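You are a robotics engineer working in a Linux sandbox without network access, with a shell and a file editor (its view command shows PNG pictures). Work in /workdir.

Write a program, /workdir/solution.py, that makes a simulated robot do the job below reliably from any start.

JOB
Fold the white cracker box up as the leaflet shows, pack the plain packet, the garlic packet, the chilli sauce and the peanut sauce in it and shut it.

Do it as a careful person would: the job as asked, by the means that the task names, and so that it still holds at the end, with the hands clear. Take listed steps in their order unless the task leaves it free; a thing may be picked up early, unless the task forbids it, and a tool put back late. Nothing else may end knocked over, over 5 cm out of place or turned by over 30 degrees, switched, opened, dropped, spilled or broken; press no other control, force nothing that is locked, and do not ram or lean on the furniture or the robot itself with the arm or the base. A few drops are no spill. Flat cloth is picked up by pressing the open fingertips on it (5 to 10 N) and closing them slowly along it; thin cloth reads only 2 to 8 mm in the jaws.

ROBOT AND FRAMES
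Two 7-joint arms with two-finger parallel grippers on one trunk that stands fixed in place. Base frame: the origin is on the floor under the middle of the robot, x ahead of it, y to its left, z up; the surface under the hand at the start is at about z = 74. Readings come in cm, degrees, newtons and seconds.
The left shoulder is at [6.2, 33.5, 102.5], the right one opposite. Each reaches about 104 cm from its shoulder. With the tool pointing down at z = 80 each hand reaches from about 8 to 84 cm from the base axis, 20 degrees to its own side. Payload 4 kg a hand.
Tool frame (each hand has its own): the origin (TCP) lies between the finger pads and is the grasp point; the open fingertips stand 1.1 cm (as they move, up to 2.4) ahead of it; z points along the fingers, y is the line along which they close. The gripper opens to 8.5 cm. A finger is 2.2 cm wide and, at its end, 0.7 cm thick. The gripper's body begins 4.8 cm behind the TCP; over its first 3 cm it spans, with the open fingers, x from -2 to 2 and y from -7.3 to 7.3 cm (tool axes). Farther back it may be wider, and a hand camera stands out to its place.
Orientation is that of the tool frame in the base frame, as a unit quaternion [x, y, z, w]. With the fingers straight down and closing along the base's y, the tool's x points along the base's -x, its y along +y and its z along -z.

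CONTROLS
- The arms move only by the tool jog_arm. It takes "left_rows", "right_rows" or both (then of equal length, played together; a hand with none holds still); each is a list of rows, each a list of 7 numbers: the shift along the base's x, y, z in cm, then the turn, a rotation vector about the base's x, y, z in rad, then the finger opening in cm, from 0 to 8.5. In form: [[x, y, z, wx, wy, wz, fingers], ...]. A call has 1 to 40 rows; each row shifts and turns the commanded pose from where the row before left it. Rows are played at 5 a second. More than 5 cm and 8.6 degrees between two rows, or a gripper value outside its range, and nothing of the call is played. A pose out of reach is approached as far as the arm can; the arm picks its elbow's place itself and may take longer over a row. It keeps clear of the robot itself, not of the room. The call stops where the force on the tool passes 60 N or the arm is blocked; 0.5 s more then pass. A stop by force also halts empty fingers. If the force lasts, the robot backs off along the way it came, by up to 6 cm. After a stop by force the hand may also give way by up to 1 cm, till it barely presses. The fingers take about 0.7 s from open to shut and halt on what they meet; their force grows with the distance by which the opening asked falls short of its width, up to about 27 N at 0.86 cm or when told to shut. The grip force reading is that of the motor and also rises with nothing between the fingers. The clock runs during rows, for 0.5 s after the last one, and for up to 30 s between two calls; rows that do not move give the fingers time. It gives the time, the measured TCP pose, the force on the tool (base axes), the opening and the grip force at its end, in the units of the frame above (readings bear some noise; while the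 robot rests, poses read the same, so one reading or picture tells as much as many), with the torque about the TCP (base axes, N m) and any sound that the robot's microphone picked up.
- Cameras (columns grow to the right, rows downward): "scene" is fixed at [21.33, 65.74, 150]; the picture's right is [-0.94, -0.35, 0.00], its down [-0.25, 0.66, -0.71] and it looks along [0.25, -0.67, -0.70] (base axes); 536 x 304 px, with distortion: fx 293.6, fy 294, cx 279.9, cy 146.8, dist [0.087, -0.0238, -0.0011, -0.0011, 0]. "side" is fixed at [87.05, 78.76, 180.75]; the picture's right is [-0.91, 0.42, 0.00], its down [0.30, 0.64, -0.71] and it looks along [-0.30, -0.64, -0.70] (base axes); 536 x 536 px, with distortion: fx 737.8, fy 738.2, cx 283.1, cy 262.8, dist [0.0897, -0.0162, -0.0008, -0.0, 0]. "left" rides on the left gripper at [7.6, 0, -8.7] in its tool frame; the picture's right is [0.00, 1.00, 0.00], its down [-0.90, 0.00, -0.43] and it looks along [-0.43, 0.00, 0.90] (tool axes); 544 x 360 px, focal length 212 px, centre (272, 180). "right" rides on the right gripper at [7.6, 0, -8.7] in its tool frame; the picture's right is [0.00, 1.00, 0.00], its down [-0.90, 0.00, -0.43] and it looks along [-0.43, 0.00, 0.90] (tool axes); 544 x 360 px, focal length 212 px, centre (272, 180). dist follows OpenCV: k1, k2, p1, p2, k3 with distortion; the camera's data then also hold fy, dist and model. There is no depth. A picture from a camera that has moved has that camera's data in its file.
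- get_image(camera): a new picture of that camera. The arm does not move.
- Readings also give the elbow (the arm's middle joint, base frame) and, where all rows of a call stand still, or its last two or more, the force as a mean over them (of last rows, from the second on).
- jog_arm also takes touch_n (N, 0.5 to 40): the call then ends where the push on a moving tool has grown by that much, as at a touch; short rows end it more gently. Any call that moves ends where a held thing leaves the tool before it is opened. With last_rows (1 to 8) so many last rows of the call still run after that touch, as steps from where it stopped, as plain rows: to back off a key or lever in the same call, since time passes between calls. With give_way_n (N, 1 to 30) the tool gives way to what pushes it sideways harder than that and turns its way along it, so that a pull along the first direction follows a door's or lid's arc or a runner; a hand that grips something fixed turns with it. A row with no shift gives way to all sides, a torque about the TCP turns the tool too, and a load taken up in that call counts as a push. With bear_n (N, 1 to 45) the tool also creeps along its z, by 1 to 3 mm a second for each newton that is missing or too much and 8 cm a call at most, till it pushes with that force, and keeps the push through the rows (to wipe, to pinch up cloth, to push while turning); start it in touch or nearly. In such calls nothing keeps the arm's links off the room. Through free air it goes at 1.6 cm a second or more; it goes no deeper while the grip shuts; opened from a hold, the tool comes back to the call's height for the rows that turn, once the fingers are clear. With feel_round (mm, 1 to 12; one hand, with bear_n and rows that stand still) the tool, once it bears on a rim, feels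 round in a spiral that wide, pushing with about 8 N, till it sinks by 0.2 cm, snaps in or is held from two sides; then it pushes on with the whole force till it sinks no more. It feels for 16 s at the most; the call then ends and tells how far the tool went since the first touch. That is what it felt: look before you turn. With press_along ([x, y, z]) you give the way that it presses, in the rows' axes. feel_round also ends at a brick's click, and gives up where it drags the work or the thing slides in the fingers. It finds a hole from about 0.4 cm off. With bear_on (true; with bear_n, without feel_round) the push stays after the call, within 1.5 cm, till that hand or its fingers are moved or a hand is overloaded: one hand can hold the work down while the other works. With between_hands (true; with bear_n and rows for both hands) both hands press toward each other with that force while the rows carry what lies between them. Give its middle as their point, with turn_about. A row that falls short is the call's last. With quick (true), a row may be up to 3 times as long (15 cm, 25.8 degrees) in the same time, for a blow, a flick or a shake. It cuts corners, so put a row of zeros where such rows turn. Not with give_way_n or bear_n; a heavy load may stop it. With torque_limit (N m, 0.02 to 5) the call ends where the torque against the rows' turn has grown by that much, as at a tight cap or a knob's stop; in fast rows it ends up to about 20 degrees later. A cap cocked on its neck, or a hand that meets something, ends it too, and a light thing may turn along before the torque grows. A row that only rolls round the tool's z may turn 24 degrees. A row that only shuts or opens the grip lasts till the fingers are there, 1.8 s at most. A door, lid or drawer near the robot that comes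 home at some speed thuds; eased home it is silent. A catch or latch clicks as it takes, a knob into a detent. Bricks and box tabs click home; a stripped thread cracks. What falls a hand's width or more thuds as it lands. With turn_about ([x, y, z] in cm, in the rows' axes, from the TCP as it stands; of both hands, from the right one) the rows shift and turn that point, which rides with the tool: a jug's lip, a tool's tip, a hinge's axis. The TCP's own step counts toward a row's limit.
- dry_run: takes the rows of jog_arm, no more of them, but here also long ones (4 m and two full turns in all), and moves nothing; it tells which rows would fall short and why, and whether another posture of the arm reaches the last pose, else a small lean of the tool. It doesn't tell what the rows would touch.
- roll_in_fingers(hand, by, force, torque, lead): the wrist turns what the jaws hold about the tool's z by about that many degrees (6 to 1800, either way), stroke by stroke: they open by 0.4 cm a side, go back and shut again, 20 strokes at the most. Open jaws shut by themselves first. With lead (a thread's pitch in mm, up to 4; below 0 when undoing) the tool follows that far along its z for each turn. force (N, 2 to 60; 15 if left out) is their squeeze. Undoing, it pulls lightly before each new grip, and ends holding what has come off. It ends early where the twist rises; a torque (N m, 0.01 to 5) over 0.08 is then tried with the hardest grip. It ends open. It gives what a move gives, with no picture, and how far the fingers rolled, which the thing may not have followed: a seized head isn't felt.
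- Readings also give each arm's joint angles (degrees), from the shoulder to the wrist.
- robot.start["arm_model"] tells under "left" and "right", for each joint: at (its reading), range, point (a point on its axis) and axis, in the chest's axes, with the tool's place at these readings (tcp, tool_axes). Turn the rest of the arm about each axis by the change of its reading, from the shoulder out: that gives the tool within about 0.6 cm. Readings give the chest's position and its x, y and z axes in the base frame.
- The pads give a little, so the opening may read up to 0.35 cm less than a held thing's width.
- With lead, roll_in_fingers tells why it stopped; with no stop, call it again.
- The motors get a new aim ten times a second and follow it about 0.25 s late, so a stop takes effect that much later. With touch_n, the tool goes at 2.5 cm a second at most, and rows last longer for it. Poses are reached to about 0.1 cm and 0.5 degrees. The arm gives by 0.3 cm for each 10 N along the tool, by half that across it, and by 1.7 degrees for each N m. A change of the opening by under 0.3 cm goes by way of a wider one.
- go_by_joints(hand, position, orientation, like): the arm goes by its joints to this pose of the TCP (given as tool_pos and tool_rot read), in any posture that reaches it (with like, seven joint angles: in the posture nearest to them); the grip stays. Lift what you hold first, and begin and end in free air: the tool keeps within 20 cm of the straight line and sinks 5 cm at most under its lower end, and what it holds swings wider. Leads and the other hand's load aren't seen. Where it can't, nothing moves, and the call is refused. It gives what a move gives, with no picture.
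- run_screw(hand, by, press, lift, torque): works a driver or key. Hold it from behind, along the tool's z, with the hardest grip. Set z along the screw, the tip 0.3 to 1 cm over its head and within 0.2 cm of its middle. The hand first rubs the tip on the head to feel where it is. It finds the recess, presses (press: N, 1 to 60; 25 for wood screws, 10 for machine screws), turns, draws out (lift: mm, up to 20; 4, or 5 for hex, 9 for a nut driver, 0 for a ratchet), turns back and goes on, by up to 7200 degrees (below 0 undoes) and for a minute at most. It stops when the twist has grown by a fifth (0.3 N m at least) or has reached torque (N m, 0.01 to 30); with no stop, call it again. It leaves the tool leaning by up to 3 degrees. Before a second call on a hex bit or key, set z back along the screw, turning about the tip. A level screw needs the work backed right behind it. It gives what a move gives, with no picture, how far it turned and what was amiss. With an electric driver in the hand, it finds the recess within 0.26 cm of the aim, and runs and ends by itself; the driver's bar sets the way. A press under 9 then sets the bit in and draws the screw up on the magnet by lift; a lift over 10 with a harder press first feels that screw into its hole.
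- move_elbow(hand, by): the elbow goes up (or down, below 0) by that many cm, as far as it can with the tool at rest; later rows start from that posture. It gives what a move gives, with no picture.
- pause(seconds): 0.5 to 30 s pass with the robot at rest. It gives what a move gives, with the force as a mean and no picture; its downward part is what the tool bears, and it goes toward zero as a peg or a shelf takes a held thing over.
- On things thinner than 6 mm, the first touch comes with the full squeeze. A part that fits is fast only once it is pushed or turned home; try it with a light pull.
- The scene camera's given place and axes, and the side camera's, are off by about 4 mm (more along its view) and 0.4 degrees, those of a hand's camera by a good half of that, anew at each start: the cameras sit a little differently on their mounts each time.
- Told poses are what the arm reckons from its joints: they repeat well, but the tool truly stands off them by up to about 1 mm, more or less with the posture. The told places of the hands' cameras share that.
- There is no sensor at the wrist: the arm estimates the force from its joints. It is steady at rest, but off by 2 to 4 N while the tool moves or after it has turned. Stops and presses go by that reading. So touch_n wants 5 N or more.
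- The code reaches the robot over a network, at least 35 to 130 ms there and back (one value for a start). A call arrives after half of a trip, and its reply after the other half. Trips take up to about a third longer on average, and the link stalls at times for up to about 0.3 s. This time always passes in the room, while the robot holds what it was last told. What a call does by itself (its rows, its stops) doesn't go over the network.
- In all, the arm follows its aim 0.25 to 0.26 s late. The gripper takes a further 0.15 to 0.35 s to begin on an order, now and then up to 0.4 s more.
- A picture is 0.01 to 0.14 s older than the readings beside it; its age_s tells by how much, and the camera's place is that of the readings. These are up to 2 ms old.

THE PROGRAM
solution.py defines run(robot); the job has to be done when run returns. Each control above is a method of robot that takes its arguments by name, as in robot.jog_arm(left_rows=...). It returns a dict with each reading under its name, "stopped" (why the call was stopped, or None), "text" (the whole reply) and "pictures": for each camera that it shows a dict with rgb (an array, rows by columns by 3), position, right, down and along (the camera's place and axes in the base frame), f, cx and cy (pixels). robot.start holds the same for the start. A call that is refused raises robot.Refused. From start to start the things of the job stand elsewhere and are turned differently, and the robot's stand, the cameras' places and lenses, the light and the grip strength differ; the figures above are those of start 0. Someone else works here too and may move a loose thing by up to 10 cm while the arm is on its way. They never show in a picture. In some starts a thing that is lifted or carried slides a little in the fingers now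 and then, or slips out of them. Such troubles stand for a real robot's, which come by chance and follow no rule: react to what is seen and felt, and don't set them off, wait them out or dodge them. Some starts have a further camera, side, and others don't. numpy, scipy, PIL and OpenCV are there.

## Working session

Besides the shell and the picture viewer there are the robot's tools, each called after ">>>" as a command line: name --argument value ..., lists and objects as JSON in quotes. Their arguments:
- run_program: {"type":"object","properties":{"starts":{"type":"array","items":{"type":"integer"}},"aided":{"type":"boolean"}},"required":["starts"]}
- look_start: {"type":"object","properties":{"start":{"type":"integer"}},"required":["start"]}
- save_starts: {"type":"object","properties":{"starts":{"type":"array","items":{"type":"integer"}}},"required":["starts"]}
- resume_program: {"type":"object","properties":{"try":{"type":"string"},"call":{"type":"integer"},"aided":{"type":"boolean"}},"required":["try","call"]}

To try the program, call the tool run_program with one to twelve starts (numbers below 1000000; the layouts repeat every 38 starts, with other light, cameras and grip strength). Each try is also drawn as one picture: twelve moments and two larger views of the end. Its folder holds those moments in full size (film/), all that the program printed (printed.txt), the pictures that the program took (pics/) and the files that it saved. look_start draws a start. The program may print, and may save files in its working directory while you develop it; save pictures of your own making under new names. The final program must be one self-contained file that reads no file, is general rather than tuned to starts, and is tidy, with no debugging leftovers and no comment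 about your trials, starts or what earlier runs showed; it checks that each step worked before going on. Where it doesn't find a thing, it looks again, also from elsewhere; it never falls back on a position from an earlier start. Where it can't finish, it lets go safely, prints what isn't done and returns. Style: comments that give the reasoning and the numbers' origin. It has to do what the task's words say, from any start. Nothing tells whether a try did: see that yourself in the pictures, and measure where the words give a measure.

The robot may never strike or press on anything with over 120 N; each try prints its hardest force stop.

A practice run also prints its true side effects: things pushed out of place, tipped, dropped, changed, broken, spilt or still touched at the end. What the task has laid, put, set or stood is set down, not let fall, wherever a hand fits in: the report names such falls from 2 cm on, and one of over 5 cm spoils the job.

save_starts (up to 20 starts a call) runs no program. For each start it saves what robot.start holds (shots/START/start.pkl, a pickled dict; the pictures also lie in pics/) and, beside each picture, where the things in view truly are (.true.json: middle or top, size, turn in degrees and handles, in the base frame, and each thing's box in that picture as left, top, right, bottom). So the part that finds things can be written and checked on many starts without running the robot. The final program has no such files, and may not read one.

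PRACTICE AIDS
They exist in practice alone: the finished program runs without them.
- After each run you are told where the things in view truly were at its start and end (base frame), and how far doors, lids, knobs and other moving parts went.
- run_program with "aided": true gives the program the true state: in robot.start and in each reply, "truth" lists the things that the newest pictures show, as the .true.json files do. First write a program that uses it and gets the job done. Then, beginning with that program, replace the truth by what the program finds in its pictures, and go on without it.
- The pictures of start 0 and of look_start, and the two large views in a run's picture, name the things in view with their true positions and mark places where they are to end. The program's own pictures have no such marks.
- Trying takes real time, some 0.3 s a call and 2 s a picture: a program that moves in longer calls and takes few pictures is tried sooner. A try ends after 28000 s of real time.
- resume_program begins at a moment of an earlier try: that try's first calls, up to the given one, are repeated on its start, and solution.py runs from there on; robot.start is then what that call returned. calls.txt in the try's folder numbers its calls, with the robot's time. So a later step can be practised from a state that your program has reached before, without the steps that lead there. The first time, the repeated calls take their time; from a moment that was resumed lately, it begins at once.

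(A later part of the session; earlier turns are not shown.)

```bash
cd /workdir && cat src/00_head.py src/10_model.py src/30_arms.py
```

```text
"""Fold the cracker box, pack the four goods in it and shut it.

Lengths are cm, angles degrees, forces newtons. Most places are given in the box's
frame: the origin lies on the table under the middle of the box's floor, y points to
the lid, z up, and x to the side that is farther from the robot.
"""
import re
from itertools import product
from typing import NamedTuple

import cv2
import numpy as np
from scipy.optimize import least_squares
from scipy.spatial import cKDTree
from scipy.spatial.transform import Rotation as Rot

EX, EY, UP = np.eye(3)
DOWN = -UP
TABLE_Z = 74.0      # height of the surface under the hands, as the job states it
ATTEMPTS = 5
HANDS = ('left', 'right')
OTHER = {'left': 'right', 'right': 'left'}


class Trouble(Exception):
    """A step did not work and could not be put right."""


def vec(*parts):
    return np.array(parts, float)


def unit(v):
    return np.asarray(v, float) / np.linalg.norm(v)


def cs(angle):
    return np.cos(np.radians(angle)), np.sin(np.radians(angle))


def wrap(angle, period=360.0):
    return (angle + period / 2) % period - period / 2


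def turn(axis, angle):
    return Rot.from_rotvec(unit(axis) * np.radians(angle))


def tool(fingers, camera):
    """Orientation with the fingers along one direction and the camera towards another."""
    z = unit(fingers)
    x = unit(camera - z * (camera @ z))
    return Rot.from_matrix(np.column_stack([x, np.cross(z, x), z]))


class Frame:
    """A place and a heading on the table."""

    def __init__(self, x, y, yaw):
        self.pose = vec(x, y, yaw)
        self.origin = vec(x, y, TABLE_Z)
        self.yaw = yaw
        self.rot = turn(UP, yaw)

    def world(self, points):
        return self.origin + self.rot.apply(points)

    def local(self, points):
        return (np.asarray(points) - self.origin) @ self.rot.as_matrix()


# ---------------------------------------------------------------------------------------
# The blank. Its measures were read off pictures of the flat card.
# ---------------------------------------------------------------------------------------

CARD = 0.3          # thickness; the creases lie at half of it
SIDE_X, SIDE_LEN = 9.65, 4.85
EAR_Y = 7.8
FRONT_Y, TOP_Y, INNER_Y, TABS_Y = -8.15, -12.97, -13.64, -18.35
BACK_Y, LID_Y, FLAP_Y, FLAP_LEN = 8.17, 12.98, 28.23, 4.05
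WING_X, WING_LEN = 9.19, 4.05
TAB_X = 5.3
WALL_TOP = 5.1      # height of the folded walls
NEAR, FAR = -1, 1   # the sign of x on the two sides of the box


def _strip(y0, half0, y1, half1):
    return [(-half0, y0), (half0, y0), (half1, y1), (-half1, y1)]


def _panels():
    """name: (parent, point on the crease, direction away from it, convex outline)"""
    panels = {
        'floor': (None, None, None, _strip(FRONT_Y, SIDE_X, BACK_Y, SIDE_X)),
        'front': ('floor', EY * FRONT_Y, -EY, _strip(TOP_Y, 9.6, FRONT_Y, 9.6)),
        'top': ('front', EY * TOP_Y, -EY, _strip(INNER_Y, 9.45, TOP_Y, 9.45)),
        'inner': ('top', EY * INNER_Y, -EY, _strip(TABS_Y, 9.1, INNER_Y, 9.4)),
        'back': ('floor', EY * BACK_Y, EY, _strip(BACK_Y, 9.6, LID_Y, 9.6)),
        'lid': ('back', EY * LID_Y, EY, _strip(LID_Y, 9.25, FLAP_Y, 9.25)),
        'flap': ('lid', EY * FLAP_Y, EY, _strip(FLAP_Y, 8.8, FLAP_Y + FLAP_LEN, 7.6)),
    }
    for s in (NEAR, FAR):
        def mirrored(points):
            return [(s * x, y) for x, y in points]
        edge = SIDE_X + SIDE_LEN
        panels['side', s] = ('floor', EX * s * SIDE_X, EX * s, mirrored(
            [(SIDE_X, -EAR_Y), (edge, -EAR_Y), (edge, EAR_Y), (SIDE_X, EAR_Y)]))
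        panels['front ear', s] = (('side', s), -EY * EAR_Y, -EY, mirrored(
            [(9.9, -EAR_Y), (14.3, -EAR_Y), (14.3, -11.9), (13.3, -13.85), (9.9, -13.85)]))
        panels['back ear', s] = (('side', s), EY * EAR_Y, EY, mirrored(
            [(9.9, EAR_Y), (14.3, EAR_Y), (14.3, 11.35), (13.3, 13.35), (9.9, 13.35)]))
        panels['tab', s] = ('inner', None, None, mirrored(
            [(3.7, TABS_Y), (6.9, TABS_Y), (6.7, TABS_Y - 0.28), (3.9, TABS_Y - 0.28)]))
        panels['wing', s] = ('lid', EX * s * WING_X, EX * s, mirrored(
            [(WING_X, 13.4), (10.4, 13.9), (11.2, 14.6), (12.5, 16.4), (13.24, 17.9),
             (13.24, 26.1), (WING_X, 27.6)]))
    return panels


PANELS = _panels()


def card_faces(frame, angles):
    """Both faces of every panel in the base frame, for the given crease angles."""
    moved, faces = {None: (frame.rot.as_matrix(), frame.origin)}, {}
    for name, (parent, crease, outward, outline) in PANELS.items():
        rot, shift = moved[parent]
        if angles.get(name):
            fold = turn(np.cross(outward, UP), angles[name]).as_matrix()
            pivot = crease + UP * CARD / 2
            rot, shift = rot @ fold, shift + rot @ (pivot - fold @ pivot)
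        moved[name] = rot, shift
        flat = np.array([[(x, y, z) for x, y in outline] for z in (0.0, CARD)])
        faces[name] = flat @ rot.T + shift
    return faces


def lid_point(back, lid, along, inside=0.0):
    """(y, z) of a point of the lid, so far from its crease and so far off its inner face."""
    (c1, s1), (c2, s2) = cs(back), cs(back + lid)
    wall = LID_Y - BACK_Y
    return (BACK_Y + wall * c1 + along * c2 - inside * s2,
            CARD / 2 + wall * s1 + along * s2 + inside * c2)


# ---------------------------------------------------------------------------------------
# Moving.
# ---------------------------------------------------------------------------------------

FINGER_HALF = 1.1       # half the width of a finger, along the tool's x
FINGER_BACK = 0.75      # thickness of a fingertip, along the tool's y
WRIST_LENGTH = 31.0     # from the wrist's centre to the TCP
ARM_REACH = 73.0        # from the shoulder to the wrist's centre, with the arm stretched
LINK_RADIUS = 7.0


def tips_ahead(opening):
    """How far the fingertips stand ahead of the TCP: they swing on links 5.7 long."""
    return 2.4 + 5.715 * (np.sqrt(1 - (opening / 11.43 - 0.103) ** 2) - 0.9947)


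class Pose:
    def __init__(self, position, rot, opening=0.0):
        self.position, self.rot, self.opening = np.asarray(position, float), rot, opening

    def moved(self, by=(0, 0, 0), opening=None):
        return Pose(self.position + by, self.rot, self.opening if opening is None else opening)


class Chain:
    """Kinematics of one arm; joint angles in radians."""

    def __init__(self, start, hand):
        model, chest = start['arm_model'][hand], np.array(start['chest position'])
        axes = np.array(start['chest axes'])
        self.zero, self.limit = np.radians(model['at']), np.radians(model['range'])
        self.points = np.array(model['point']) @ axes + chest
        self.axes = np.array([unit(a) for a in model['axis']]) @ axes
        self.tcp = np.array(model['tcp']) @ axes + chest
        self.tool = Rot.from_matrix((np.array(model['tool_axes']) @ axes).T).as_matrix()
        self.shoulder = self.points[1]

    def forward(self, q):
        rot, shift, points, axes = np.eye(3), np.zeros(3), [], []
        steps = Rot.from_rotvec(self.axes * (q - self.zero)[:, None]).as_matrix()
        for point, axis, step in zip(self.points, self.axes, steps):
            points.append(rot @ point + shift)
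            axes.append(rot @ axis)
            rot, shift = rot @ step, shift + rot @ (point - step @ point)
        return rot @ self.tcp + shift, rot @ self.tool, np.array(points), np.array(axes)

    def solve(self, pose, swivel):
        """Joint angles for a pose, elbow up, with the upper arm turned by `swivel`; or None."""
        goal = pose.rot.as_matrix()
        wrist = pose.position - WRIST_LENGTH * goal[:, 2] - self.shoulder
        heading = np.arctan2(wrist[1], wrist[0]) * self.axes[0, 2]
        q = vec(heading, 0.5, 0, 1.4, 0, 1.2, 0)
        _, rot, _, axes = self.forward(q)
        q[6] = np.arctan2(np.cross(rot[:, 0], goal[:, 0]) @ axes[6], rot[:, 0] @ goal[:, 0])
        q = self.approach(q, pose, swivel)
        return None if q is None or np.sin(q[5]) < 0 else wrap(q, 2 * np.pi)

    def approach(self, q, pose, swivel=None):
        """Go to a pose by the least joint motion, as the robot does with rows; or None."""
        goal, count = pose.rot.as_matrix(), 6 if swivel is None else 7
        for _ in range(40):
            tcp, rot, points, axes = self.forward(q)
            miss = np.r_[(pose.position - tcp) / 30, Rot.from_matrix(goal @ rot.T).as_rotvec(),
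                         (swivel or 0.0) - q[2]][:count]
            if np.abs(miss).max() < 2e-3:
                return q
            jacobian = np.vstack([np.cross(axes, tcp - points).T / 30, axes.T, np.eye(7)[2]])[:count]
            step = jacobian.T @ np.linalg.solve(jacobian @ jacobian.T + 1e-4 * np.eye(count), miss)
            q = q + step * min(1, 0.3 / np.abs(step).max())
        return None

    def body(self, q):
        """Points along the upper arm, the forearm and the wrist."""
        tcp, rot, points, _ = self.forward(q)
        knots = [points[1], points[3], points[5], tcp - 14 * rot[:, 2]]
        return np.concatenate([np.linspace(a, b, 8)[1:] for a, b in zip(knots, knots[1:])])

    def stretch(self, pose):
        return np.linalg.norm(pose.position - pose.rot.apply(UP) * WRIST_LENGTH - self.shoulder)


class Arms:
    """The robot, with the commanded poses that its relative rows add up to."""

    def __init__(self, robot):
        self.robot, self.state = robot, dict(robot.start)
        self.chain = {hand: Chain(robot.start, hand) for hand in HANDS}
        self.aim = {hand: self.pose(hand) for hand in HANDS}
        self.mount = {hand: np.zeros(6) for hand in HANDS}
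        self.wall = None    # a frame whose x runs along the wall at the table's right end
        self.heard = ''
        self.carrying = False

    def pose(self, hand):
        return Pose(self.state[hand + '_tool_pos'], Rot.from_quat(self.state[hand + '_tool_rot']),
                    float(np.clip(self.state[hand + '_opening'], 0, 8.5)))

    def force(self, hand):
        return np.array(self.state[hand + '_wrist_force'], float)

    def holds(self, hand):
        return self.pose(hand).opening > self.aim[hand].opening + 0.15

    def joints(self, hand):
        return np.radians(self.state[hand + '_joint angles'])

    def call(self, name, **arguments):
        try:
            reply = getattr(self.robot, name)(**arguments)
        except self.robot.Refused as refusal:
            raise Trouble(f'{name} was refused: {refusal}') from None
        self.state.update(reply)
        self.heard += ''.join(line for line in reply['text'].splitlines()
                              if line.startswith('heard'))
        return reply

    def view(self, camera):
        return self.as_view(camera, self.call('get_image', camera=camera)['pictures'][camera])

    def as_view(self, camera, picture):
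        if camera in HANDS:
            return View(camera, picture, self.pose(camera).opening, self.mount[camera])
        return View(camera, picture)

    def wait(self, seconds):
        self.call('pause', seconds=seconds)

    def sync(self, hand):
        self.aim[hand] = self.pose(hand).moved(opening=self.aim[hand].opening)

    def jog(self, hand, *path, step=3.5, swing=8.0, still=0, **options):
        """Follow a path of poses; a stop that was not asked for raises Trouble."""
        other = OTHER[hand]
        rows, ends, last, kept = [], [], self.aim[hand], self.aim[other]
        for pose in path:
            shift, spin = pose.position - last.position, (pose.rot * last.rot.inv()).as_rotvec()
            count = int(max(np.linalg.norm(shift) / step, np.degrees(np.linalg.norm(spin)) / swing)
                        - 1e-6) + 1
            for opening in np.linspace(last.opening, pose.opening, count + 1)[1:]:
                rows.append([*map(float, np.r_[shift, spin] / count), float(opening)])
            ends.append(len(rows))
            last = pose
        rows += [[0.0] * 6 + [float(last.opening)]] * (still + (not rows))
        for first in range(0, len(rows), 40):
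            stopped = self.call('jog_arm', **{hand + '_rows': rows[first:first + 40]},
                                **options)['stopped']
            if stopped:
                break
        self.aim[hand] = last
        # A stop sets the commanded poses of both hands to the measured ones.
        for synced in HANDS if stopped else [hand] * bool(options):
            self.sync(synced)
        lost = re.search(r'row (\d+).*left the tool', stopped or '')
        if lost and not self.carrying:
            # Card that slides out of a pinch is no loss: lean on the box again and go on.
            self.jog(other, kept, step=0.4)
            rest = [pose for pose, end in zip(path, ends) if end >= first + int(lost[1])]
            return self.jog(hand, *rest, step=step, swing=swing, still=still, **options)
        if lost or (stopped and 'touch_n' not in options):
            raise Trouble(f'a move of the {hand} hand ended early: {stopped}')
        return stopped

    def press(self, hand, force, direction, *path, still=0, **options):
        self.jog(hand, *path, still=still, bear_n=force,
                 press_along=[float(d) for d in direction], **options)

    def leave(self, hand, by, opening=None):
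        """Move out of a contact. The commanded pose lies up to 2 deeper than the measured one."""
        self.sync(hand)
        self.jog(hand, self.aim[hand].moved(by, opening))
        self.sync(hand)

    def posture(self, hand, goal, then=()):
        """(cost, joint angles) for a pose, best clear of limits, wall and the other arm.

        The poses `then`, to which rows will lead on from there, count as well.
        """
        chain, other = self.chain[hand], OTHER[hand]
        other_body = self.chain[other].body(self.joints(other))[5:]

        def cost(q):
            room = np.degrees(np.minimum(q - chain.limit[:, 0], chain.limit[:, 1] - q))
            body = chain.body(q)
            apart = np.linalg.norm(body[:, None] - other_body, axis=2).min(1)
            total = ((np.clip(20 - room, 0, None) ** 2).sum() / 100 + 100 * (room.min() < 1)
                     + (np.clip(2 * LINK_RADIUS + 8 - apart, 0, None) ** 2).sum() / 100)
            if self.wall:
                gap = self.wall.local(body)[:, 1].min()
                total += max(0, LINK_RADIUS + 9 - gap) ** 2 / 10
            return total
        best, least = None, np.inf
        for swivel in np.radians(np.arange(-60, 61, 12)):
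            q = chain.solve(goal, swivel)
            if q is None or cost(q) >= 100:
                continue
            total = abs(swivel) + 0.5 * abs(swivel - self.joints(hand)[2]) + cost(q)
            for later in (chain.approach(q, pose) for pose in then):
                total += 20 if later is None else cost(later)
            if total < least:
                best, least = q, total
        return least, best

    def travel(self, hand, goal, then=()):
        """Go through free air to a pose, by the joints if the posture has to change."""
        _, q = self.posture(hand, goal, then)
        if q is None:
            raise Trouble(f'the {hand} hand cannot reach its place')
        change = np.abs(q - self.joints(hand))
        if change[2] > 0.22 or change.max() > 0.9:
            try:
                stopped = self.call('go_by_joints', hand=hand, position=goal.position.tolist(),
                                    orientation=goal.rot.as_quat().tolist(),
                                    like=np.degrees(q).tolist())['stopped']
            except Trouble:
                stopped = None      # refused: nothing has moved, and rows may still get there
            self.sync(hand)
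            if stopped:
                raise Trouble(f'a move of the {hand} hand ended early: {stopped}')
        for _ in range(2):
            self.jog(hand, goal)
            if np.linalg.norm(self.pose(hand).position - goal.position) < 1:
                return
            self.sync(hand)
        raise Trouble(f'the {hand} hand fell short of its place')
```

```bash
cd /workdir && cat src/40_bench.py src/90_run.py
```

```text
# ---------------------------------------------------------------------------------------
# Working on the box.
# ---------------------------------------------------------------------------------------

SIDE_OF = {'left': 1, 'right': -1}      # the sign of y on which each hand stays
EASY_STRETCH = 68.0
STIFFNESS = vec(14, 14, 20)     # N per cm by which the arm gives, as measured against the table


def upright(camera):
    return tool(DOWN, camera)


def leaning(hand, angle):
    """The hand leans back to its own side, camera first, and so leaves room for the other."""
    c, s = cs(angle)
    return tool((0, -SIDE_OF[hand] * s, -c), EY * SIDE_OF[hand])


class Bench:
    """The arms and what is known of the box, with the moves that all steps share."""

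    def __init__(self, robot):
        self.arms, self.table = Arms(robot), Table()
        self.frame, self.angles = None, {}
        self.springy = set()    # creases whose angles are measured anew at every look
        self.holding = None
        self.attempt = 0        # how often the present step has failed
        self.goods = {}         # name: (x, y, heading) where it was last seen on the table

    def at(self, point, rot, opening=0.0, offset=(0, 0, 0), frame=None):
        """The pose that puts the fingertips, plus an offset in tool axes, at a point."""
        frame = frame or self.frame
        rot = frame.rot * rot
        return Pose(frame.world(point) - rot.apply(offset + UP * tips_ahead(opening)), rot, opening)

    def tip(self, hand):
        pose = self.arms.pose(hand)
        return self.frame.local(pose.position + pose.rot.apply(UP * tips_ahead(pose.opening)))

    def press(self, hand, force, direction, *path, **options):
        self.arms.press(hand, force, self.frame.rot.apply(direction), *path, **options)

    def leave(self, hand, by, opening=None):
        self.arms.leave(hand, self.frame.rot.apply(by), opening)

    def station(self, hand, point, rot, opening=0.0, then=(), frame=None):
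        """Go to a place high over the table, or as near to it as the arm easily gets."""
        arms, goal = self.arms, self.at(point, rot, opening, frame=frame)
        other, side = OTHER[hand], SIDE_OF[hand]
        y = self.frame.local(goal.position)[1]
        if other != self.holding and side * (y - self.tip(other)[1]) < 17:
            self.park(other, 21 - side * y)
        inward = unit((arms.chain[hand].shoulder - goal.position) * (1, 1, 0))
        while arms.chain[hand].stretch(goal) > EASY_STRETCH:
            goal = goal.moved(inward)
        wrist = goal.position - goal.rot.apply(UP) * WRIST_LENGTH
        goal = goal.moved(arms.wall.rot.apply(EY) * max(0, 19 - arms.wall.local(wrist)[1]))
        rise = min(goal.position[2], TABLE_Z + 22) - arms.aim[hand].position[2]
        if rise > 4:
            arms.jog(hand, arms.aim[hand].moved(UP * rise))
        arms.travel(hand, goal, then)

    def park(self, hand, aside=0.0):
        """Move a hand out of the way, to its own side of the box."""
        side, aim = SIDE_OF[hand], self.arms.aim[hand]
        self.station(hand, (-3, side * max(aside, 18 + 2 * side), 22),
                     upright((self.frame.rot.inv() * aim.rot).apply(EX)), aim.opening)

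    def fit(self, view):
        """Update the box's pose from a view; search for it if it is not where it was."""
        # A short reach keeps the fit off a neighbouring edge, a long one follows a small shift.
        frame, angles, matched, seen = max(
            (fit_box([view], self.frame, self.angles, self.springy, reaches=reaches)
             for reaches in ((12, 6, 3, 3), (4, 3, 3))), key=lambda fit: fit[2])
        if matched < 0.6 * seen:
            start, _ = search_box(view, self.frame, self.angles, np.arange(-30, 31, 3.0), 13)
            other = fit_box([view], start, self.angles, self.springy, reaches=(16, 10, 6, 3, 3))
            if other[2] > matched + 10 and other[2] * seen > 1.2 * matched * other[3]:
                frame, angles, matched, seen = other
        good = matched >= max(30, 0.35 * seen)
        if good:
            self.frame, self.angles = frame, angles
        return good

    def look(self, hand, *creases):
        """Find the box, from elsewhere if need be, and measure the creases just worked on."""
        home = self.arms.aim[hand]
        for shift in ((0, 0, 0), (-4, 4 * SIDE_OF[hand], 6), (-8, 0, 12)):
            if any(shift):
                self.arms.jog(hand, home.moved(self.frame.rot.apply(shift)))
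            view = self.arms.view(hand)
            if self.fit(view):
                break
        else:
            raise Trouble('the box is not to be seen')
        for name in creases:
            self.angles[name] = crease_angle(view, self.frame, self.angles, self.table.wood(), name)
            self.springy.add(name)
        if creases:
            self.fit(view)
        return view

    def survey(self):
        """Find the blank and the table, and set the hand cameras' mounts right."""
        arms = self.arms
        views = [arms.as_view(*item) for item in arms.robot.start['pictures'].items()]
        for _ in range(3):
            finds = [search_box(view, Frame(45, 0, 0), {}, np.arange(-90, 90, 3.0), 100)
                     for view in views]
            self.frame, score = max(finds, key=lambda found: found[1])
            if score > 0.45:
                break
            for hand in HANDS:
                arms.jog(hand, arms.aim[hand].moved((2, 5 * SIDE_OF[hand] + 3, 4)))
            views = [arms.view(camera) for camera in arms.robot.start['pictures']]
        else:
            raise Trouble('the blank is not to be seen')
        self.map_table(views)
        # The right hand starts close to the wall, where a change of posture would swing it.
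        square = Frame(*self.frame.origin[:2], self.table.frame.yaw)
        self.station('left', (-3, 22, 30), upright(-EX), 8.5, frame=square)
        arms.jog('right', Pose((42, -20, TABLE_Z + 30), arms.aim['right'].rot, 8.5))
        # Seen with the camera on two different sides, a mount's error and the blank's pose
        # can be told apart.
        views = []
        for hand, y, cameras in (('left', 8, (-EY, -EX)), ('right', -3, (-EY, EX))):
            for camera in cameras:
                self.station(hand, (-1, y, 29), upright(camera), 8.5, frame=square)
                views.append(arms.view(hand))
            if hand == 'left':
                self.map_table(views)
                lid = self.table.frame.local(self.frame.world(EY * FLAP_Y))
                self.station(hand, (19, lid[1], 29), upright(-EX), 8.5, frame=self.table.frame)
                racks = arms.view(hand)
        if not self.fit(views[-1]):
            self.look('right')
        # Were the blank moved meanwhile, the earlier views would not show it at its place.
        same = [view for view in views + [racks]
                if np.abs(fit_box([view], self.frame, {})[0].pose - self.frame.pose).max() < 1.2]
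        self.frame = fit_box(same, self.frame, {}, calibrate=True)[0]
        self.table.add(racks, self.frame, over_racks=True)
        self.map_table(views[2:] + [arms.view('scene')])
        self.map_table(self.seek(PACKETS + CUPS))

    def map_table(self, views):
        for view in views:
            self.table.add(view, self.frame)
        self.table.find_borders(self.frame)
        self.arms.wall = self.table.frame

    def seek(self, names):
        """Look over the table's right part from one place after another till all are seen."""
        views, missing = [], set(names)
        # The camera looks 25 back at the fingers; with these leaning ahead it sees farther out.
        for x, y, lean in ((22, 22, 10), (38, 22, 24), (14, 22, 0), (34, 42, 24), (16, 50, 10)):
            self.station('right', (x, y, 29), turn(-EY, lean) * upright(EX), 8.5,
                         frame=self.table.frame)
            views.append(self.arms.view('right'))
            found = find_goods(views[-1], self.table.colour['right'],
                               self.arms.pose('right').position, 34)
            self.goods.update((name, found[name]) for name in missing & set(found))
            missing -= set(found)
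            if not missing:
                break
        return views

    def hold(self, hand, x, y, against=(0, 0, 0)):
        """Pin the card with one fingertip and look with the other hand. Friction is about 0.3 on
        either face, so it takes 42 N, braced against the push, to bear the 21 N that lift an edge."""
        rot = leaning(hand, 30)
        for _ in range(3):
            self.release()
            if np.linalg.norm(self.tip(hand) - (x, y, 3)) > 5:
                self.station(hand, (x - 1, y + 9 * SIDE_OF[hand], 18), rot,
                             then=[self.at((x, y, 1), rot)])
                self.look(hand)
            self.pin(hand, 42 * DOWN + 9.5 * np.asarray(against),
                     self.at((x, y + 2 * SIDE_OF[hand], 5.5), rot), self.at((x, y, 1.25), rot))
            self.look(OTHER[hand])
            if np.linalg.norm(self.tip(hand) - (x, y, 0.85)) < 2:
                return
        raise Trouble('the box does not stay under the holding finger')

    def pin(self, hand, push, *path):
        """Go down a path that ends 0.4 above the card, and lean on it by the arm's own spring.
        Unlike a regulated push, that also holds sideways."""
        arms, push = self.arms, self.frame.rot.apply(push)
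        arms.jog(hand, *path, still=2)
        self.holding, idle = hand, arms.force(hand)
        shift = 0.4 * DOWN + 0.6 * push / STIFFNESS
        for _ in range(4):
            arms.jog(hand, arms.aim[hand].moved(shift), step=0.4, still=2)
            lack = push + arms.force(hand) - idle
            shift = lack / STIFFNESS
            if np.linalg.norm(lack) < 2.5:
                break
        if abs(lack[2]) > 8:
            raise Trouble('the box could not be held down')

    def release(self):
        if self.holding:
            self.arms.jog(self.holding, self.arms.aim[self.holding].moved(UP * 5))
            self.holding = None

    def back_off(self):
        """After a mishap: set down what is carried, let go and lift both hands clear."""
        arms = self.arms
        for hand in sorted(HANDS, key=lambda hand: hand == self.holding):
            try:
                if hand == self.holding:
                    self.release()
                arms.sync(hand)
                if hand == 'right' and arms.carrying and arms.holds(hand):
                    arms.jog(hand, arms.aim[hand].moved(DOWN * (self.tip(hand)[2] - 1)),
                             step=0.5, touch_n=6)
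                arms.carrying = False
                if arms.holds(hand):
                    arms.jog(hand, arms.aim[hand].moved(
                        opening=min(8.5, arms.pose(hand).opening + 1.2)), still=3)
                rise = 16 - self.tip(hand)[2]
                if rise > 0:
                    back = arms.aim[hand].moved(arms.aim[hand].rot.apply(DOWN) * min(rise, 4))
                    arms.jog(hand, back, back.moved(UP * max(0, rise - 4)))
                arms.sync(hand)
            except Trouble:
                pass    # the other hand is still to be freed
        self.holding = None

    def best_place(self, spots, reaches, from_wall):
        """The pose for the box that leaves room at the spots (x, y, room) where fingers will
        go and has the wrists' places (hand, x, y) neither too far from the shoulder nor too near."""
        room = self.table.room([outline(*item) for item in self.goods.items()])
        table, square = self.table.frame, self.table.frame.yaw
        rim = self.frame.local(rim_points(card_faces(self.frame, self.angles))[0, ::3])
        spots, (hands, *targets) = np.array(spots, float), zip(*reaches)
        shoulders = np.array([self.arms.chain[hand].shoulder[:2] for hand in hands])
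        shifts = np.stack(np.meshgrid(*[np.arange(-16, 16.1)] * 2), -1).reshape(-1, 1, 2)

        def places(points, yaw, share=1.0):
            rot = turn(UP, self.frame.yaw + share * (yaw - self.frame.yaw)).as_matrix()[:2, :2]
            return self.frame.origin[:2] + share * shifts + points[:, :2] @ rot.T

        def on_table(points):
            return (points - table.origin[:2]) @ table.rot.as_matrix()[:2, :2]

        def lack(have, want):
            return (np.clip(want - have, 0, None) ** 2).sum(1)
        best, least = None, np.inf
        for yaw in [self.frame.yaw, *(square + np.arange(-20, 21, 4))]:
            # The floor's near edge, and the lid's, stay on the table.
            support = on_table(places(np.array([(-9.6, -8), (-9.6, 8), (-8, 26)]), yaw))[..., 0]
            reach = np.linalg.norm(places(np.array(targets).T, yaw) - shoulders, axis=2)
            cost = (sum(lack(room(places(rim, yaw, share)).min(1)[:, None], 1.0) * 20
                        for share in (0.3, 0.65, 1.0))
                    + 2 * lack(room(places(spots, yaw)), spots[:, 2]) + 2 * lack(support, 1.5)
                    + lack(-reach, -64) / 15 + 5 * lack(-reach, -70)
                    + lack(reach, 33) / 10 + 5 * lack(reach, 28)
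                    + lack(on_table(places(np.zeros((1, 2)), yaw))[..., 1], from_wall) / 10
                    + ((yaw - square) / 10) ** 2 + np.linalg.norm(shifts[:, 0], axis=1) / 10)
            if yaw == self.frame.yaw:
                cost[len(cost) // 2] -= 1.5     # staying saves a grip
            if cost.min() < least:
                best = Frame(*(self.frame.origin[:2] + shifts[cost.argmin(), 0]), yaw)
                least = cost.min()
        return best

    def drag(self, hand, spot, camera, goal):
        """Slide the box to a pose by one of its walls, or as near to it as it comes."""
        arms, rot = self.arms, upright(camera)
        lookout = vec(spot[0] / 2, spot[1] / 2, 22)
        for _ in range(3):
            if (np.abs(goal.pose - self.frame.pose) < (1.5, 1.5, 3)).all():
                return
            self.release()
            self.park(OTHER[hand])
            self.station(hand, lookout, rot, then=[self.at(spot, rot, frame=f)
                                                   for f in (self.frame, goal)])
            self.look(hand)
            arms.jog(hand, self.at(spot + UP * 6, rot, 3.5), self.at(spot, rot, 3.5))
            arms.jog(hand, self.at(spot, rot), still=3)
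            way = [Frame(*pose) for pose in np.linspace(self.frame.pose, goal.pose, 6)[1:]]
            try:
                arms.jog(hand, *(self.at(spot + UP * 0.1, rot, frame=f) for f in way),
                         step=1.2, swing=3)
            except Trouble:
                pass    # the look below tells how far the box came
            self.frame = goal
            arms.jog(hand, arms.aim[hand].moved(opening=3.5), still=3)
            arms.jog(hand, arms.aim[hand].moved(UP * 7), self.at(lookout, rot))
            self.look(hand)


def steps(job):
    """(what it does, the method, its arguments), in the order of the leaflet and the job."""
    return [('find the blank', job.survey),
            ('fold the near side up', job.fold_side, NEAR),
            ('slide the blank within reach', job.place_for_walls),
            ('fold the far side up', job.fold_side, FAR),
            *((f'fold the {word} {end} ear in', job.fold_ear, end, s)
              for end in ('back', 'front') for word, s in (('near', NEAR), ('far', FAR))),
            ('raise the front wall', job.raise_front),
            ('roll the front wall over and lock it', job.lock_front),
            ('slide the box clear of the racks', job.place_for_lid),
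            ('fold the far wing up', job.fold_wing, FAR),
            ('fold the near wing up', job.fold_wing, NEAR),
            ('fold the flap up', job.fold_flap),
            ('raise the back wall and the lid', job.raise_lid),
            *((f'pack the {name}', job.pack, name) for name in SLOTS),
            ('check the goods', job.check_goods),
            ('shut the lid', job.shut)]


def perform(job, todo):
    """Each step checks itself; one that fails is begun anew from a fresh look."""
    for index, (what, method, *arguments) in enumerate(todo):
        for job.attempt in range(ATTEMPTS):
            try:
                method(*arguments)
                break
            except Trouble as trouble:
                print(f'Could not {what}: {trouble}.')
                job.back_off()
        else:
            print('Not done:', '; '.join(step[0] for step in todo[index:]) + '.')
            return
    print('The box is folded, packed and shut.')


def run(robot):
    job = Packer(robot)
    perform(job, steps(job))
```

>>> run_program --starts '[70,99,140,181]'

```text
start 70: the program ran to its end; ended at 730 s after 355 calls; force stops 0; side effects: none; picture: runs/069_start70/film.png
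truly, at the start (base frame, cm): white cracker box middle [52.8, -9.6, 74.1], turned -17.0 degrees; plain packet middle [38.8, -36.3, 75.7], turned -11.0 degrees; white cracker box inside top [52.8, -9.4, 74.3], turned -17.0 degrees; garlic packet middle [49.6, -39.2, 75.7], turned -83.0 degrees; chilli sauce middle [67.4, -33.2, 75.7], turned -55.0 degrees; peanut sauce middle [61.1, -42.1, 75.7], turned -126.0 degrees; white cracker box back wall middle [55.9, 0.5, 74.1], turned to 0.0 degrees (shut 90.0, open 0.0); white cracker box left back ear middle [44.4, 4.0, 74.1], turned to 0.0 degrees (shut 90.0, open 0.0); white cracker box left front ear middle [38.1, -16.3, 74.1], turned to 0.0 degrees (shut 90.0, open 0.0); white cracker box lid middle [58.9, 10.1, 74.1], turned to -0.0 degrees (shut 90.0, open 0.0); white cracker box right back ear middle [67.4, -3.1, 74.1], turned to 0.0 degrees (shut 90.0, open 0.0); white cracker box inner wall middle [48.0, -24.9, 74.2], turned to 0.0 degrees (shut 90.0, open 0.0); white cracker box left side middle [41.2, -6.0, 74.1], turned to 0.0 degrees (shut 90.0, open 0.0); white cracker box right side middle [64.3, -13.2, 74.1], turned to 0.0 degrees (shut 90.0, open 0.0); white cracker box left lid wing middle [48.4, 13.7, 74.1], turned to 0.0 degrees (shut 90.0, open 0.0); white cracker box wall top middle [48.8, -22.3, 74.2], turned to -0.0 degrees (shut 90.0, open 0.0)
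truly, at the end (base frame, cm): white cracker box middle [41.8, -9.6, 74.1], turned -7.0 degrees; plain packet middle [39.7, -5.5, 76.0], turned -8.0 degrees; white cracker box inside top [41.9, -9.4, 74.3], turned -7.0 degrees; garlic packet middle [38.6, -12.1, 76.0], turned -6.0 degrees; chilli sauce middle [47.4, -6.5, 76.0], turned -62.0 degrees; peanut sauce middle [46.8, -12.8, 76.0], turned -87.0 degrees; white cracker box left lid wing middle [33.0, -8.2, 77.3], turned to 98.9 degrees (shut 90.0, open 0.0); white cracker box left side middle [32.3, -8.5, 76.6], turned to 90.0 degrees (shut 90.0, open 0.0); white cracker box left front ear middle [34.2, -16.6, 76.6], turned to 89.6 degrees (shut 90.0, open 0.0); white cracker box wall top middle [40.9, -17.4, 78.9], turned to 92.3 degrees (shut 90.0, open 0.0); white cracker box lid middle [41.9, -8.9, 79.1], turned to 91.2 degrees (shut 90.0, open 0.0); white cracker box lid flap middle [41.0, -16.6, 77.4], turned to 88.1 degrees (shut 90.0, open 0.0); white cracker box left back ear middle [35.9, -1.0, 76.5], turned to 89.5 degrees (shut 90.0, open 0.0); white cracker box inner wall middle [41.0, -17.0, 76.6], turned to 86.9 degrees (shut 90.0, open 0.0); white cracker box front wall middle [40.9, -17.7, 76.6], turned to 89.4 degrees (shut 90.0, open 0.0); white cracker box back wall middle [42.8, -1.4, 76.6], turned to 87.3 degrees (shut 90.0, open 0.0)
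truly, parts that move: white cracker box back wall turns from 90 (shut) to 0 (open) degrees: 0 at the start, -0.3 to 90.6 on the way, 87.3 at the end; white cracker box left back ear turns from 90 (shut) to 0 (open) degrees: 0 at the start, -78.9 to 160.5 on the way, 89.5 at the end; white cracker box left front ear turns from 90 (shut) to 0 (open) degrees: 0 at the start, -78.8 to 145.5 on the way, 89.6 at the end; white cracker box lid turns from 90 (shut) to 0 (open) degrees: -0 at the start, -12.1 to 91.9 on the way, 91.2 at the end; white cracker box right back ear turns from 90 (shut) to 0 (open) degrees: 0 at the start, -78.8 to 149.8 on the way, 86.8 at the end; white cracker box inner wall turns from 90 (shut) to 0 (open) degrees: 0 at the start, 0 to 108.6 on the way, 86.9 at the end; white cracker box left side turns from 90 (shut) to 0 (open) degrees: 0 at the start, 0 to 161.1 on the way, 90 at the end; white cracker box right side turns from 90 (shut) to 0 (open) degrees: 0 at the start, 0 to 161.3 on the way, 90.1 at the end
The box is folded, packed and shut.

start 99: the program ran to its end; ended at 705 s after 358 calls; force stops 0; side effects: none; picture: runs/069_start99/film.png
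truly, at the start (base frame, cm): white cracker box middle [43.7, 5.4, 74.1], turned -5.0 degrees; plain packet middle [28.8, -19.1, 75.7], turned 5.0 degrees; white cracker box inside top [43.7, 5.6, 74.3], turned -5.0 degrees; garlic packet middle [41.4, -31.0, 75.7], turned 9.0 degrees; chilli sauce middle [50.0, -20.5, 75.7], turned 101.0 degrees; peanut sauce middle [56.9, -33.4, 75.7], turned -54.0 degrees; white cracker box right side middle [55.7, 4.4, 74.1], turned to 0.0 degrees (shut 90.0, open 0.0); white cracker box front wall middle [42.8, -5.1, 74.1], turned to -0.0 degrees (shut 90.0, open 0.0); white cracker box back wall middle [44.5, 16.0, 74.1], turned to -0.0 degrees (shut 90.0, open 0.0); white cracker box wall top middle [42.6, -7.9, 74.1], turned to -0.0 degrees (shut 90.0, open 0.0); white cracker box right front ear middle [54.8, -6.3, 74.1], turned to -0.0 degrees (shut 90.0, open 0.0); white cracker box left side middle [31.6, 6.4, 74.1], turned to 0.0 degrees (shut 90.0, open 0.0); white cracker box right back ear middle [56.5, 14.9, 74.1], turned to 0.0 degrees (shut 90.0, open 0.0); white cracker box inner wall middle [42.3, -10.5, 74.1], turned to 0.0 degrees (shut 90.0, open 0.0); white cracker box left front ear middle [30.8, -4.3, 74.1], turned to -0.0 degrees (shut 90.0, open 0.0); white cracker box left back ear middle [32.5, 16.9, 74.1], turned to 0.0 degrees (shut 90.0, open 0.0)
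truly, at the end (base frame, cm): white cracker box middle [49.5, -5.4, 74.1], turned 0.0 degrees; plain packet middle [46.7, -1.4, 76.0], turned 2.0 degrees; white cracker box inside top [49.5, -5.2, 74.3], turned 0.0 degrees; garlic packet middle [46.8, -8.3, 76.0], turned 0.0 degrees; chilli sauce middle [54.6, -1.6, 76.0], turned 99.0 degrees; peanut sauce middle [54.6, -8.3, 76.0], turned -54.0 degrees; white cracker box left lid wing middle [40.6, -5.1, 78.0], turned to 99.2 degrees (shut 90.0, open 0.0); white cracker box left side middle [39.9, -5.4, 76.6], turned to 90.3 degrees (shut 90.0, open 0.0); white cracker box left front ear middle [42.8, -13.2, 76.5], turned to 89.6 degrees (shut 90.0, open 0.0); white cracker box lid middle [49.5, -4.6, 79.8], turned to 86.7 degrees (shut 90.0, open 0.0); white cracker box wall top middle [49.5, -13.2, 79.0], turned to 90.4 degrees (shut 90.0, open 0.0); white cracker box lid flap middle [49.5, -12.4, 78.7], turned to 90.8 degrees (shut 90.0, open 0.0); white cracker box inner wall middle [49.5, -12.9, 76.6], turned to 88.8 degrees (shut 90.0, open 0.0); white cracker box left back ear middle [42.5, 2.4, 76.5], turned to 89.4 degrees (shut 90.0, open 0.0); white cracker box front wall middle [49.5, -13.6, 76.6], turned to 89.4 degrees (shut 90.0, open 0.0); white cracker box back wall middle [49.5, 2.9, 76.6], turned to 86.9 degrees (shut 90.0, open 0.0)
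truly, parts that move: white cracker box right side turns from 90 (shut) to 0 (open) degrees: 0 at the start, 0 to 161.2 on the way, 90.3 at the end; white cracker box front wall turns from 90 (shut) to 0 (open) degrees: -0 at the start, -0 to 91 on the way, 89.4 at the end; white cracker box back wall turns from 90 (shut) to 0 (open) degrees: -0 at the start, -0.3 to 90.5 on the way, 86.9 at the end; white cracker box wall top turns from 90 (shut) to 0 (open) degrees: -0 at the start, -0 to 98.3 on the way, 90.4 at the end; white cracker box right front ear turns from 90 (shut) to 0 (open) degrees: -0 at the start, -78.8 to 138.8 on the way, 89.6 at the end; white cracker box left side turns from 90 (shut) to 0 (open) degrees: 0 at the start, 0 to 161 on the way, 90.3 at the end; white cracker box right back ear turns from 90 (shut) to 0 (open) degrees: 0 at the start, -78.9 to 153.6 on the way, 88.7 at the end; white cracker box inner wall turns from 90 (shut) to 0 (open) degrees: 0 at the start, 0 to 108.4 on the way, 88.8 at the end
The box is folded, packed and shut.

start 140: the program ran to its end; ended at 708 s after 357 calls; force stops 0; side effects: none; picture: runs/069_start140/film.png
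truly, at the start (base frame, cm): white cracker box middle [50.4, -8.0, 74.1], turned -10.0 degrees; plain packet middle [41.6, -43.0, 75.7], turned -68.0 degrees; white cracker box inside top [50.4, -7.8, 74.3], turned -10.0 degrees; garlic packet middle [52.7, -37.4, 75.7], turned -66.0 degrees; chilli sauce middle [42.8, -32.7, 75.7], turned -93.0 degrees; peanut sauce middle [68.7, -44.4, 75.7], turned 56.0 degrees; white cracker box left side middle [38.5, -5.9, 74.1], turned to 0.0 degrees (shut 90.0, open 0.0); white cracker box left back ear middle [40.4, 4.5, 74.1], turned to 0.0 degrees (shut 90.0, open 0.0); white cracker box left front ear middle [36.6, -16.4, 74.1], turned to -0.0 degrees (shut 90.0, open 0.0); white cracker box back wall middle [52.3, 2.4, 74.1], turned to -0.0 degrees (shut 90.0, open 0.0); white cracker box left lid wing middle [43.2, 14.6, 74.1], turned to 0.0 degrees (shut 90.0, open 0.0); white cracker box front wall middle [48.5, -18.4, 74.1], turned to -0.0 degrees (shut 90.0, open 0.0); white cracker box lid middle [54.0, 12.3, 74.1], turned to 0.0 degrees (shut 90.0, open 0.0); white cracker box wall top middle [48.0, -21.1, 74.1], turned to -0.0 degrees (shut 90.0, open 0.0); white cracker box inner wall middle [47.6, -23.7, 74.1], turned to 0.0 degrees (shut 90.0, open 0.0); white cracker box right side middle [62.3, -10.1, 74.1], turned to 0.0 degrees (shut 90.0, open 0.0)
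truly, at the end (base frame, cm): white cracker box middle [45.5, -8.7, 74.1], turned -4.0 degrees; plain packet middle [43.5, -4.7, 76.0], turned -4.0 degrees; white cracker box inside top [45.5, -8.5, 74.3], turned -4.0 degrees; garlic packet middle [42.5, -11.3, 76.0], turned -4.0 degrees; chilli sauce middle [51.0, -5.4, 76.0], turned -98.0 degrees; peanut sauce middle [50.4, -11.7, 76.0], turned 52.0 degrees; white cracker box left lid wing middle [36.7, -7.7, 77.2], turned to 99.2 degrees (shut 90.0, open 0.0); white cracker box left side middle [35.9, -8.0, 76.6], turned to 90.2 degrees (shut 90.0, open 0.0); white cracker box left front ear middle [38.2, -16.0, 76.5], turned to 89.6 degrees (shut 90.0, open 0.0); white cracker box wall top middle [44.9, -16.5, 78.9], turned to 91.8 degrees (shut 90.0, open 0.0); white cracker box lid middle [45.6, -8.0, 79.0], turned to 92.0 degrees (shut 90.0, open 0.0); white cracker box lid flap middle [45.0, -15.7, 77.2], turned to 87.6 degrees (shut 90.0, open 0.0); white cracker box inner wall middle [45.0, -16.1, 76.6], turned to 87.3 degrees (shut 90.0, open 0.0); white cracker box left back ear middle [39.2, -0.4, 76.5], turned to 89.4 degrees (shut 90.0, open 0.0); white cracker box front wall middle [44.9, -16.9, 76.6], turned to 89.4 degrees (shut 90.0, open 0.0); white cracker box back wall middle [46.1, -0.4, 76.6], turned to 87.4 degrees (shut 90.0, open 0.0)
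truly, parts that move: white cracker box left side turns from 90 (shut) to 0 (open) degrees: 0 at the start, 0 to 161.2 on the way, 90.2 at the end; white cracker box left back ear turns from 90 (shut) to 0 (open) degrees: 0 at the start, -78.9 to 153.5 on the way, 89.4 at the end; white cracker box left front ear turns from 90 (shut) to 0 (open) degrees: -0 at the start, -78.9 to 143 on the way, 89.6 at the end; white cracker box back wall turns from 90 (shut) to 0 (open) degrees: -0 at the start, -0.3 to 90.5 on the way, 87.4 at the end; white cracker box left lid wing turns from 90 (shut) to 0 (open) degrees: 0 at the start, 0 to 172 on the way, 99.2 at the end; white cracker box front wall turns from 90 (shut) to 0 (open) degrees: -0 at the start, -0 to 91 on the way, 89.4 at the end; white cracker box lid turns from 90 (shut) to 0 (open) degrees: 0 at the start, -9.9 to 92 on the way, 92 at the end; white cracker box wall top turns from 90 (shut) to 0 (open) degrees: -0 at the start, -0 to 98.3 on the way, 91.8 at the end
The box is folded, packed and shut.

start 181: the program ran to its end; ended at 718 s after 360 calls; force stops 0; side effects: none; picture: runs/069_start181/film.png
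truly, at the start (base frame, cm): white cracker box middle [58.9, -0.3, 74.1], turned 6.0 degrees; plain packet middle [53.1, -29.9, 75.7], turned -146.0 degrees; white cracker box inside top [58.8, -0.1, 74.3], turned 6.0 degrees; garlic packet middle [40.2, -35.3, 75.7], turned 6.0 degrees; chilli sauce middle [63.2, -29.3, 75.7], turned 12.0 degrees; peanut sauce middle [67.2, -41.6, 75.7], turned -23.0 degrees; white cracker box back wall middle [57.7, 10.3, 74.1], turned to -0.0 degrees (shut 90.0, open 0.0); white cracker box left back ear middle [45.8, 8.9, 74.1], turned to 0.0 degrees (shut 90.0, open 0.0); white cracker box left side middle [46.9, -1.5, 74.1], turned to 0.0 degrees (shut 90.0, open 0.0); white cracker box lid middle [56.6, 20.3, 74.1], turned to 0.0 degrees (shut 90.0, open 0.0); white cracker box left lid wing middle [45.6, 19.4, 74.1], turned to 0.0 degrees (shut 90.0, open 0.0); white cracker box right back ear middle [69.7, 11.5, 74.1], turned to 0.0 degrees (shut 90.0, open 0.0); white cracker box right side middle [70.9, 1.0, 74.1], turned to 0.0 degrees (shut 90.0, open 0.0); white cracker box front wall middle [60.0, -10.8, 74.1], turned to -0.0 degrees (shut 90.0, open 0.0); white cracker box right lid wing middle [67.6, 21.7, 74.1], turned to 0.0 degrees (shut 90.0, open 0.0); white cracker box left front ear middle [48.0, -12.2, 74.1], turned to -0.0 degrees (shut 90.0, open 0.0)
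truly, at the end (base frame, cm): white cracker box middle [49.2, -4.7, 74.1], turned 0.0 degrees; plain packet middle [46.2, -0.3, 76.0], turned -180.0 degrees; white cracker box inside top [49.2, -4.5, 74.3], turned 0.0 degrees; garlic packet middle [46.6, -7.2, 76.0], turned 0.0 degrees; chilli sauce middle [54.4, -0.6, 76.0], turned 11.0 degrees; peanut sauce middle [54.0, -7.2, 76.0], turned -98.0 degrees; white cracker box left lid wing middle [40.3, -4.4, 77.4], turned to 98.4 degrees (shut 90.0, open 0.0); white cracker box left side middle [39.6, -4.7, 76.6], turned to 90.2 degrees (shut 90.0, open 0.0); white cracker box left front ear middle [42.5, -12.6, 76.5], turned to 89.6 degrees (shut 90.0, open 0.0); white cracker box lid middle [49.2, -4.0, 79.2], turned to 91.0 degrees (shut 90.0, open 0.0); white cracker box wall top middle [49.2, -12.6, 78.9], turned to 92.1 degrees (shut 90.0, open 0.0); white cracker box lid flap middle [49.2, -11.7, 77.4], turned to 88.3 degrees (shut 90.0, open 0.0); white cracker box left back ear middle [42.2, 3.1, 76.5], turned to 89.5 degrees (shut 90.0, open 0.0); white cracker box inner wall middle [49.2, -12.2, 76.6], turned to 87.1 degrees (shut 90.0, open 0.0); white cracker box front wall middle [49.2, -12.9, 76.6], turned to 89.4 degrees (shut 90.0, open 0.0); white cracker box back wall middle [49.2, 3.6, 76.6], turned to 87.3 degrees (shut 90.0, open 0.0)
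truly, parts that move: white cracker box back wall turns from 90 (shut) to 0 (open) degrees: -0 at the start, -0.2 to 90.5 on the way, 87.3 at the end; white cracker box left back ear turns from 90 (shut) to 0 (open) degrees: 0 at the start, -78.9 to 157.9 on the way, 89.5 at the end; white cracker box left side turns from 90 (shut) to 0 (open) degrees: 0 at the start, 0 to 161.3 on the way, 90.2 at the end; white cracker box lid turns from 90 (shut) to 0 (open) degrees: 0 at the start, -2.2 to 91.9 on the way, 91 at the end; white cracker box left lid wing turns from 90 (shut) to 0 (open) degrees: 0 at the start, 0 to 172 on the way, 98.4 at the end; white cracker box right back ear turns from 90 (shut) to 0 (open) degrees: 0 at the start, -78.9 to 145.3 on the way, 83.4 at the end; white cracker box right side turns from 90 (shut) to 0 (open) degrees: 0 at the start, 0 to 161.4 on the way, 89.5 at the end; white cracker box front wall turns from 90 (shut) to 0 (open) degrees: -0 at the start, -0 to 90.8 on the way, 89.4 at the end
The box is folded, packed and shut.
```

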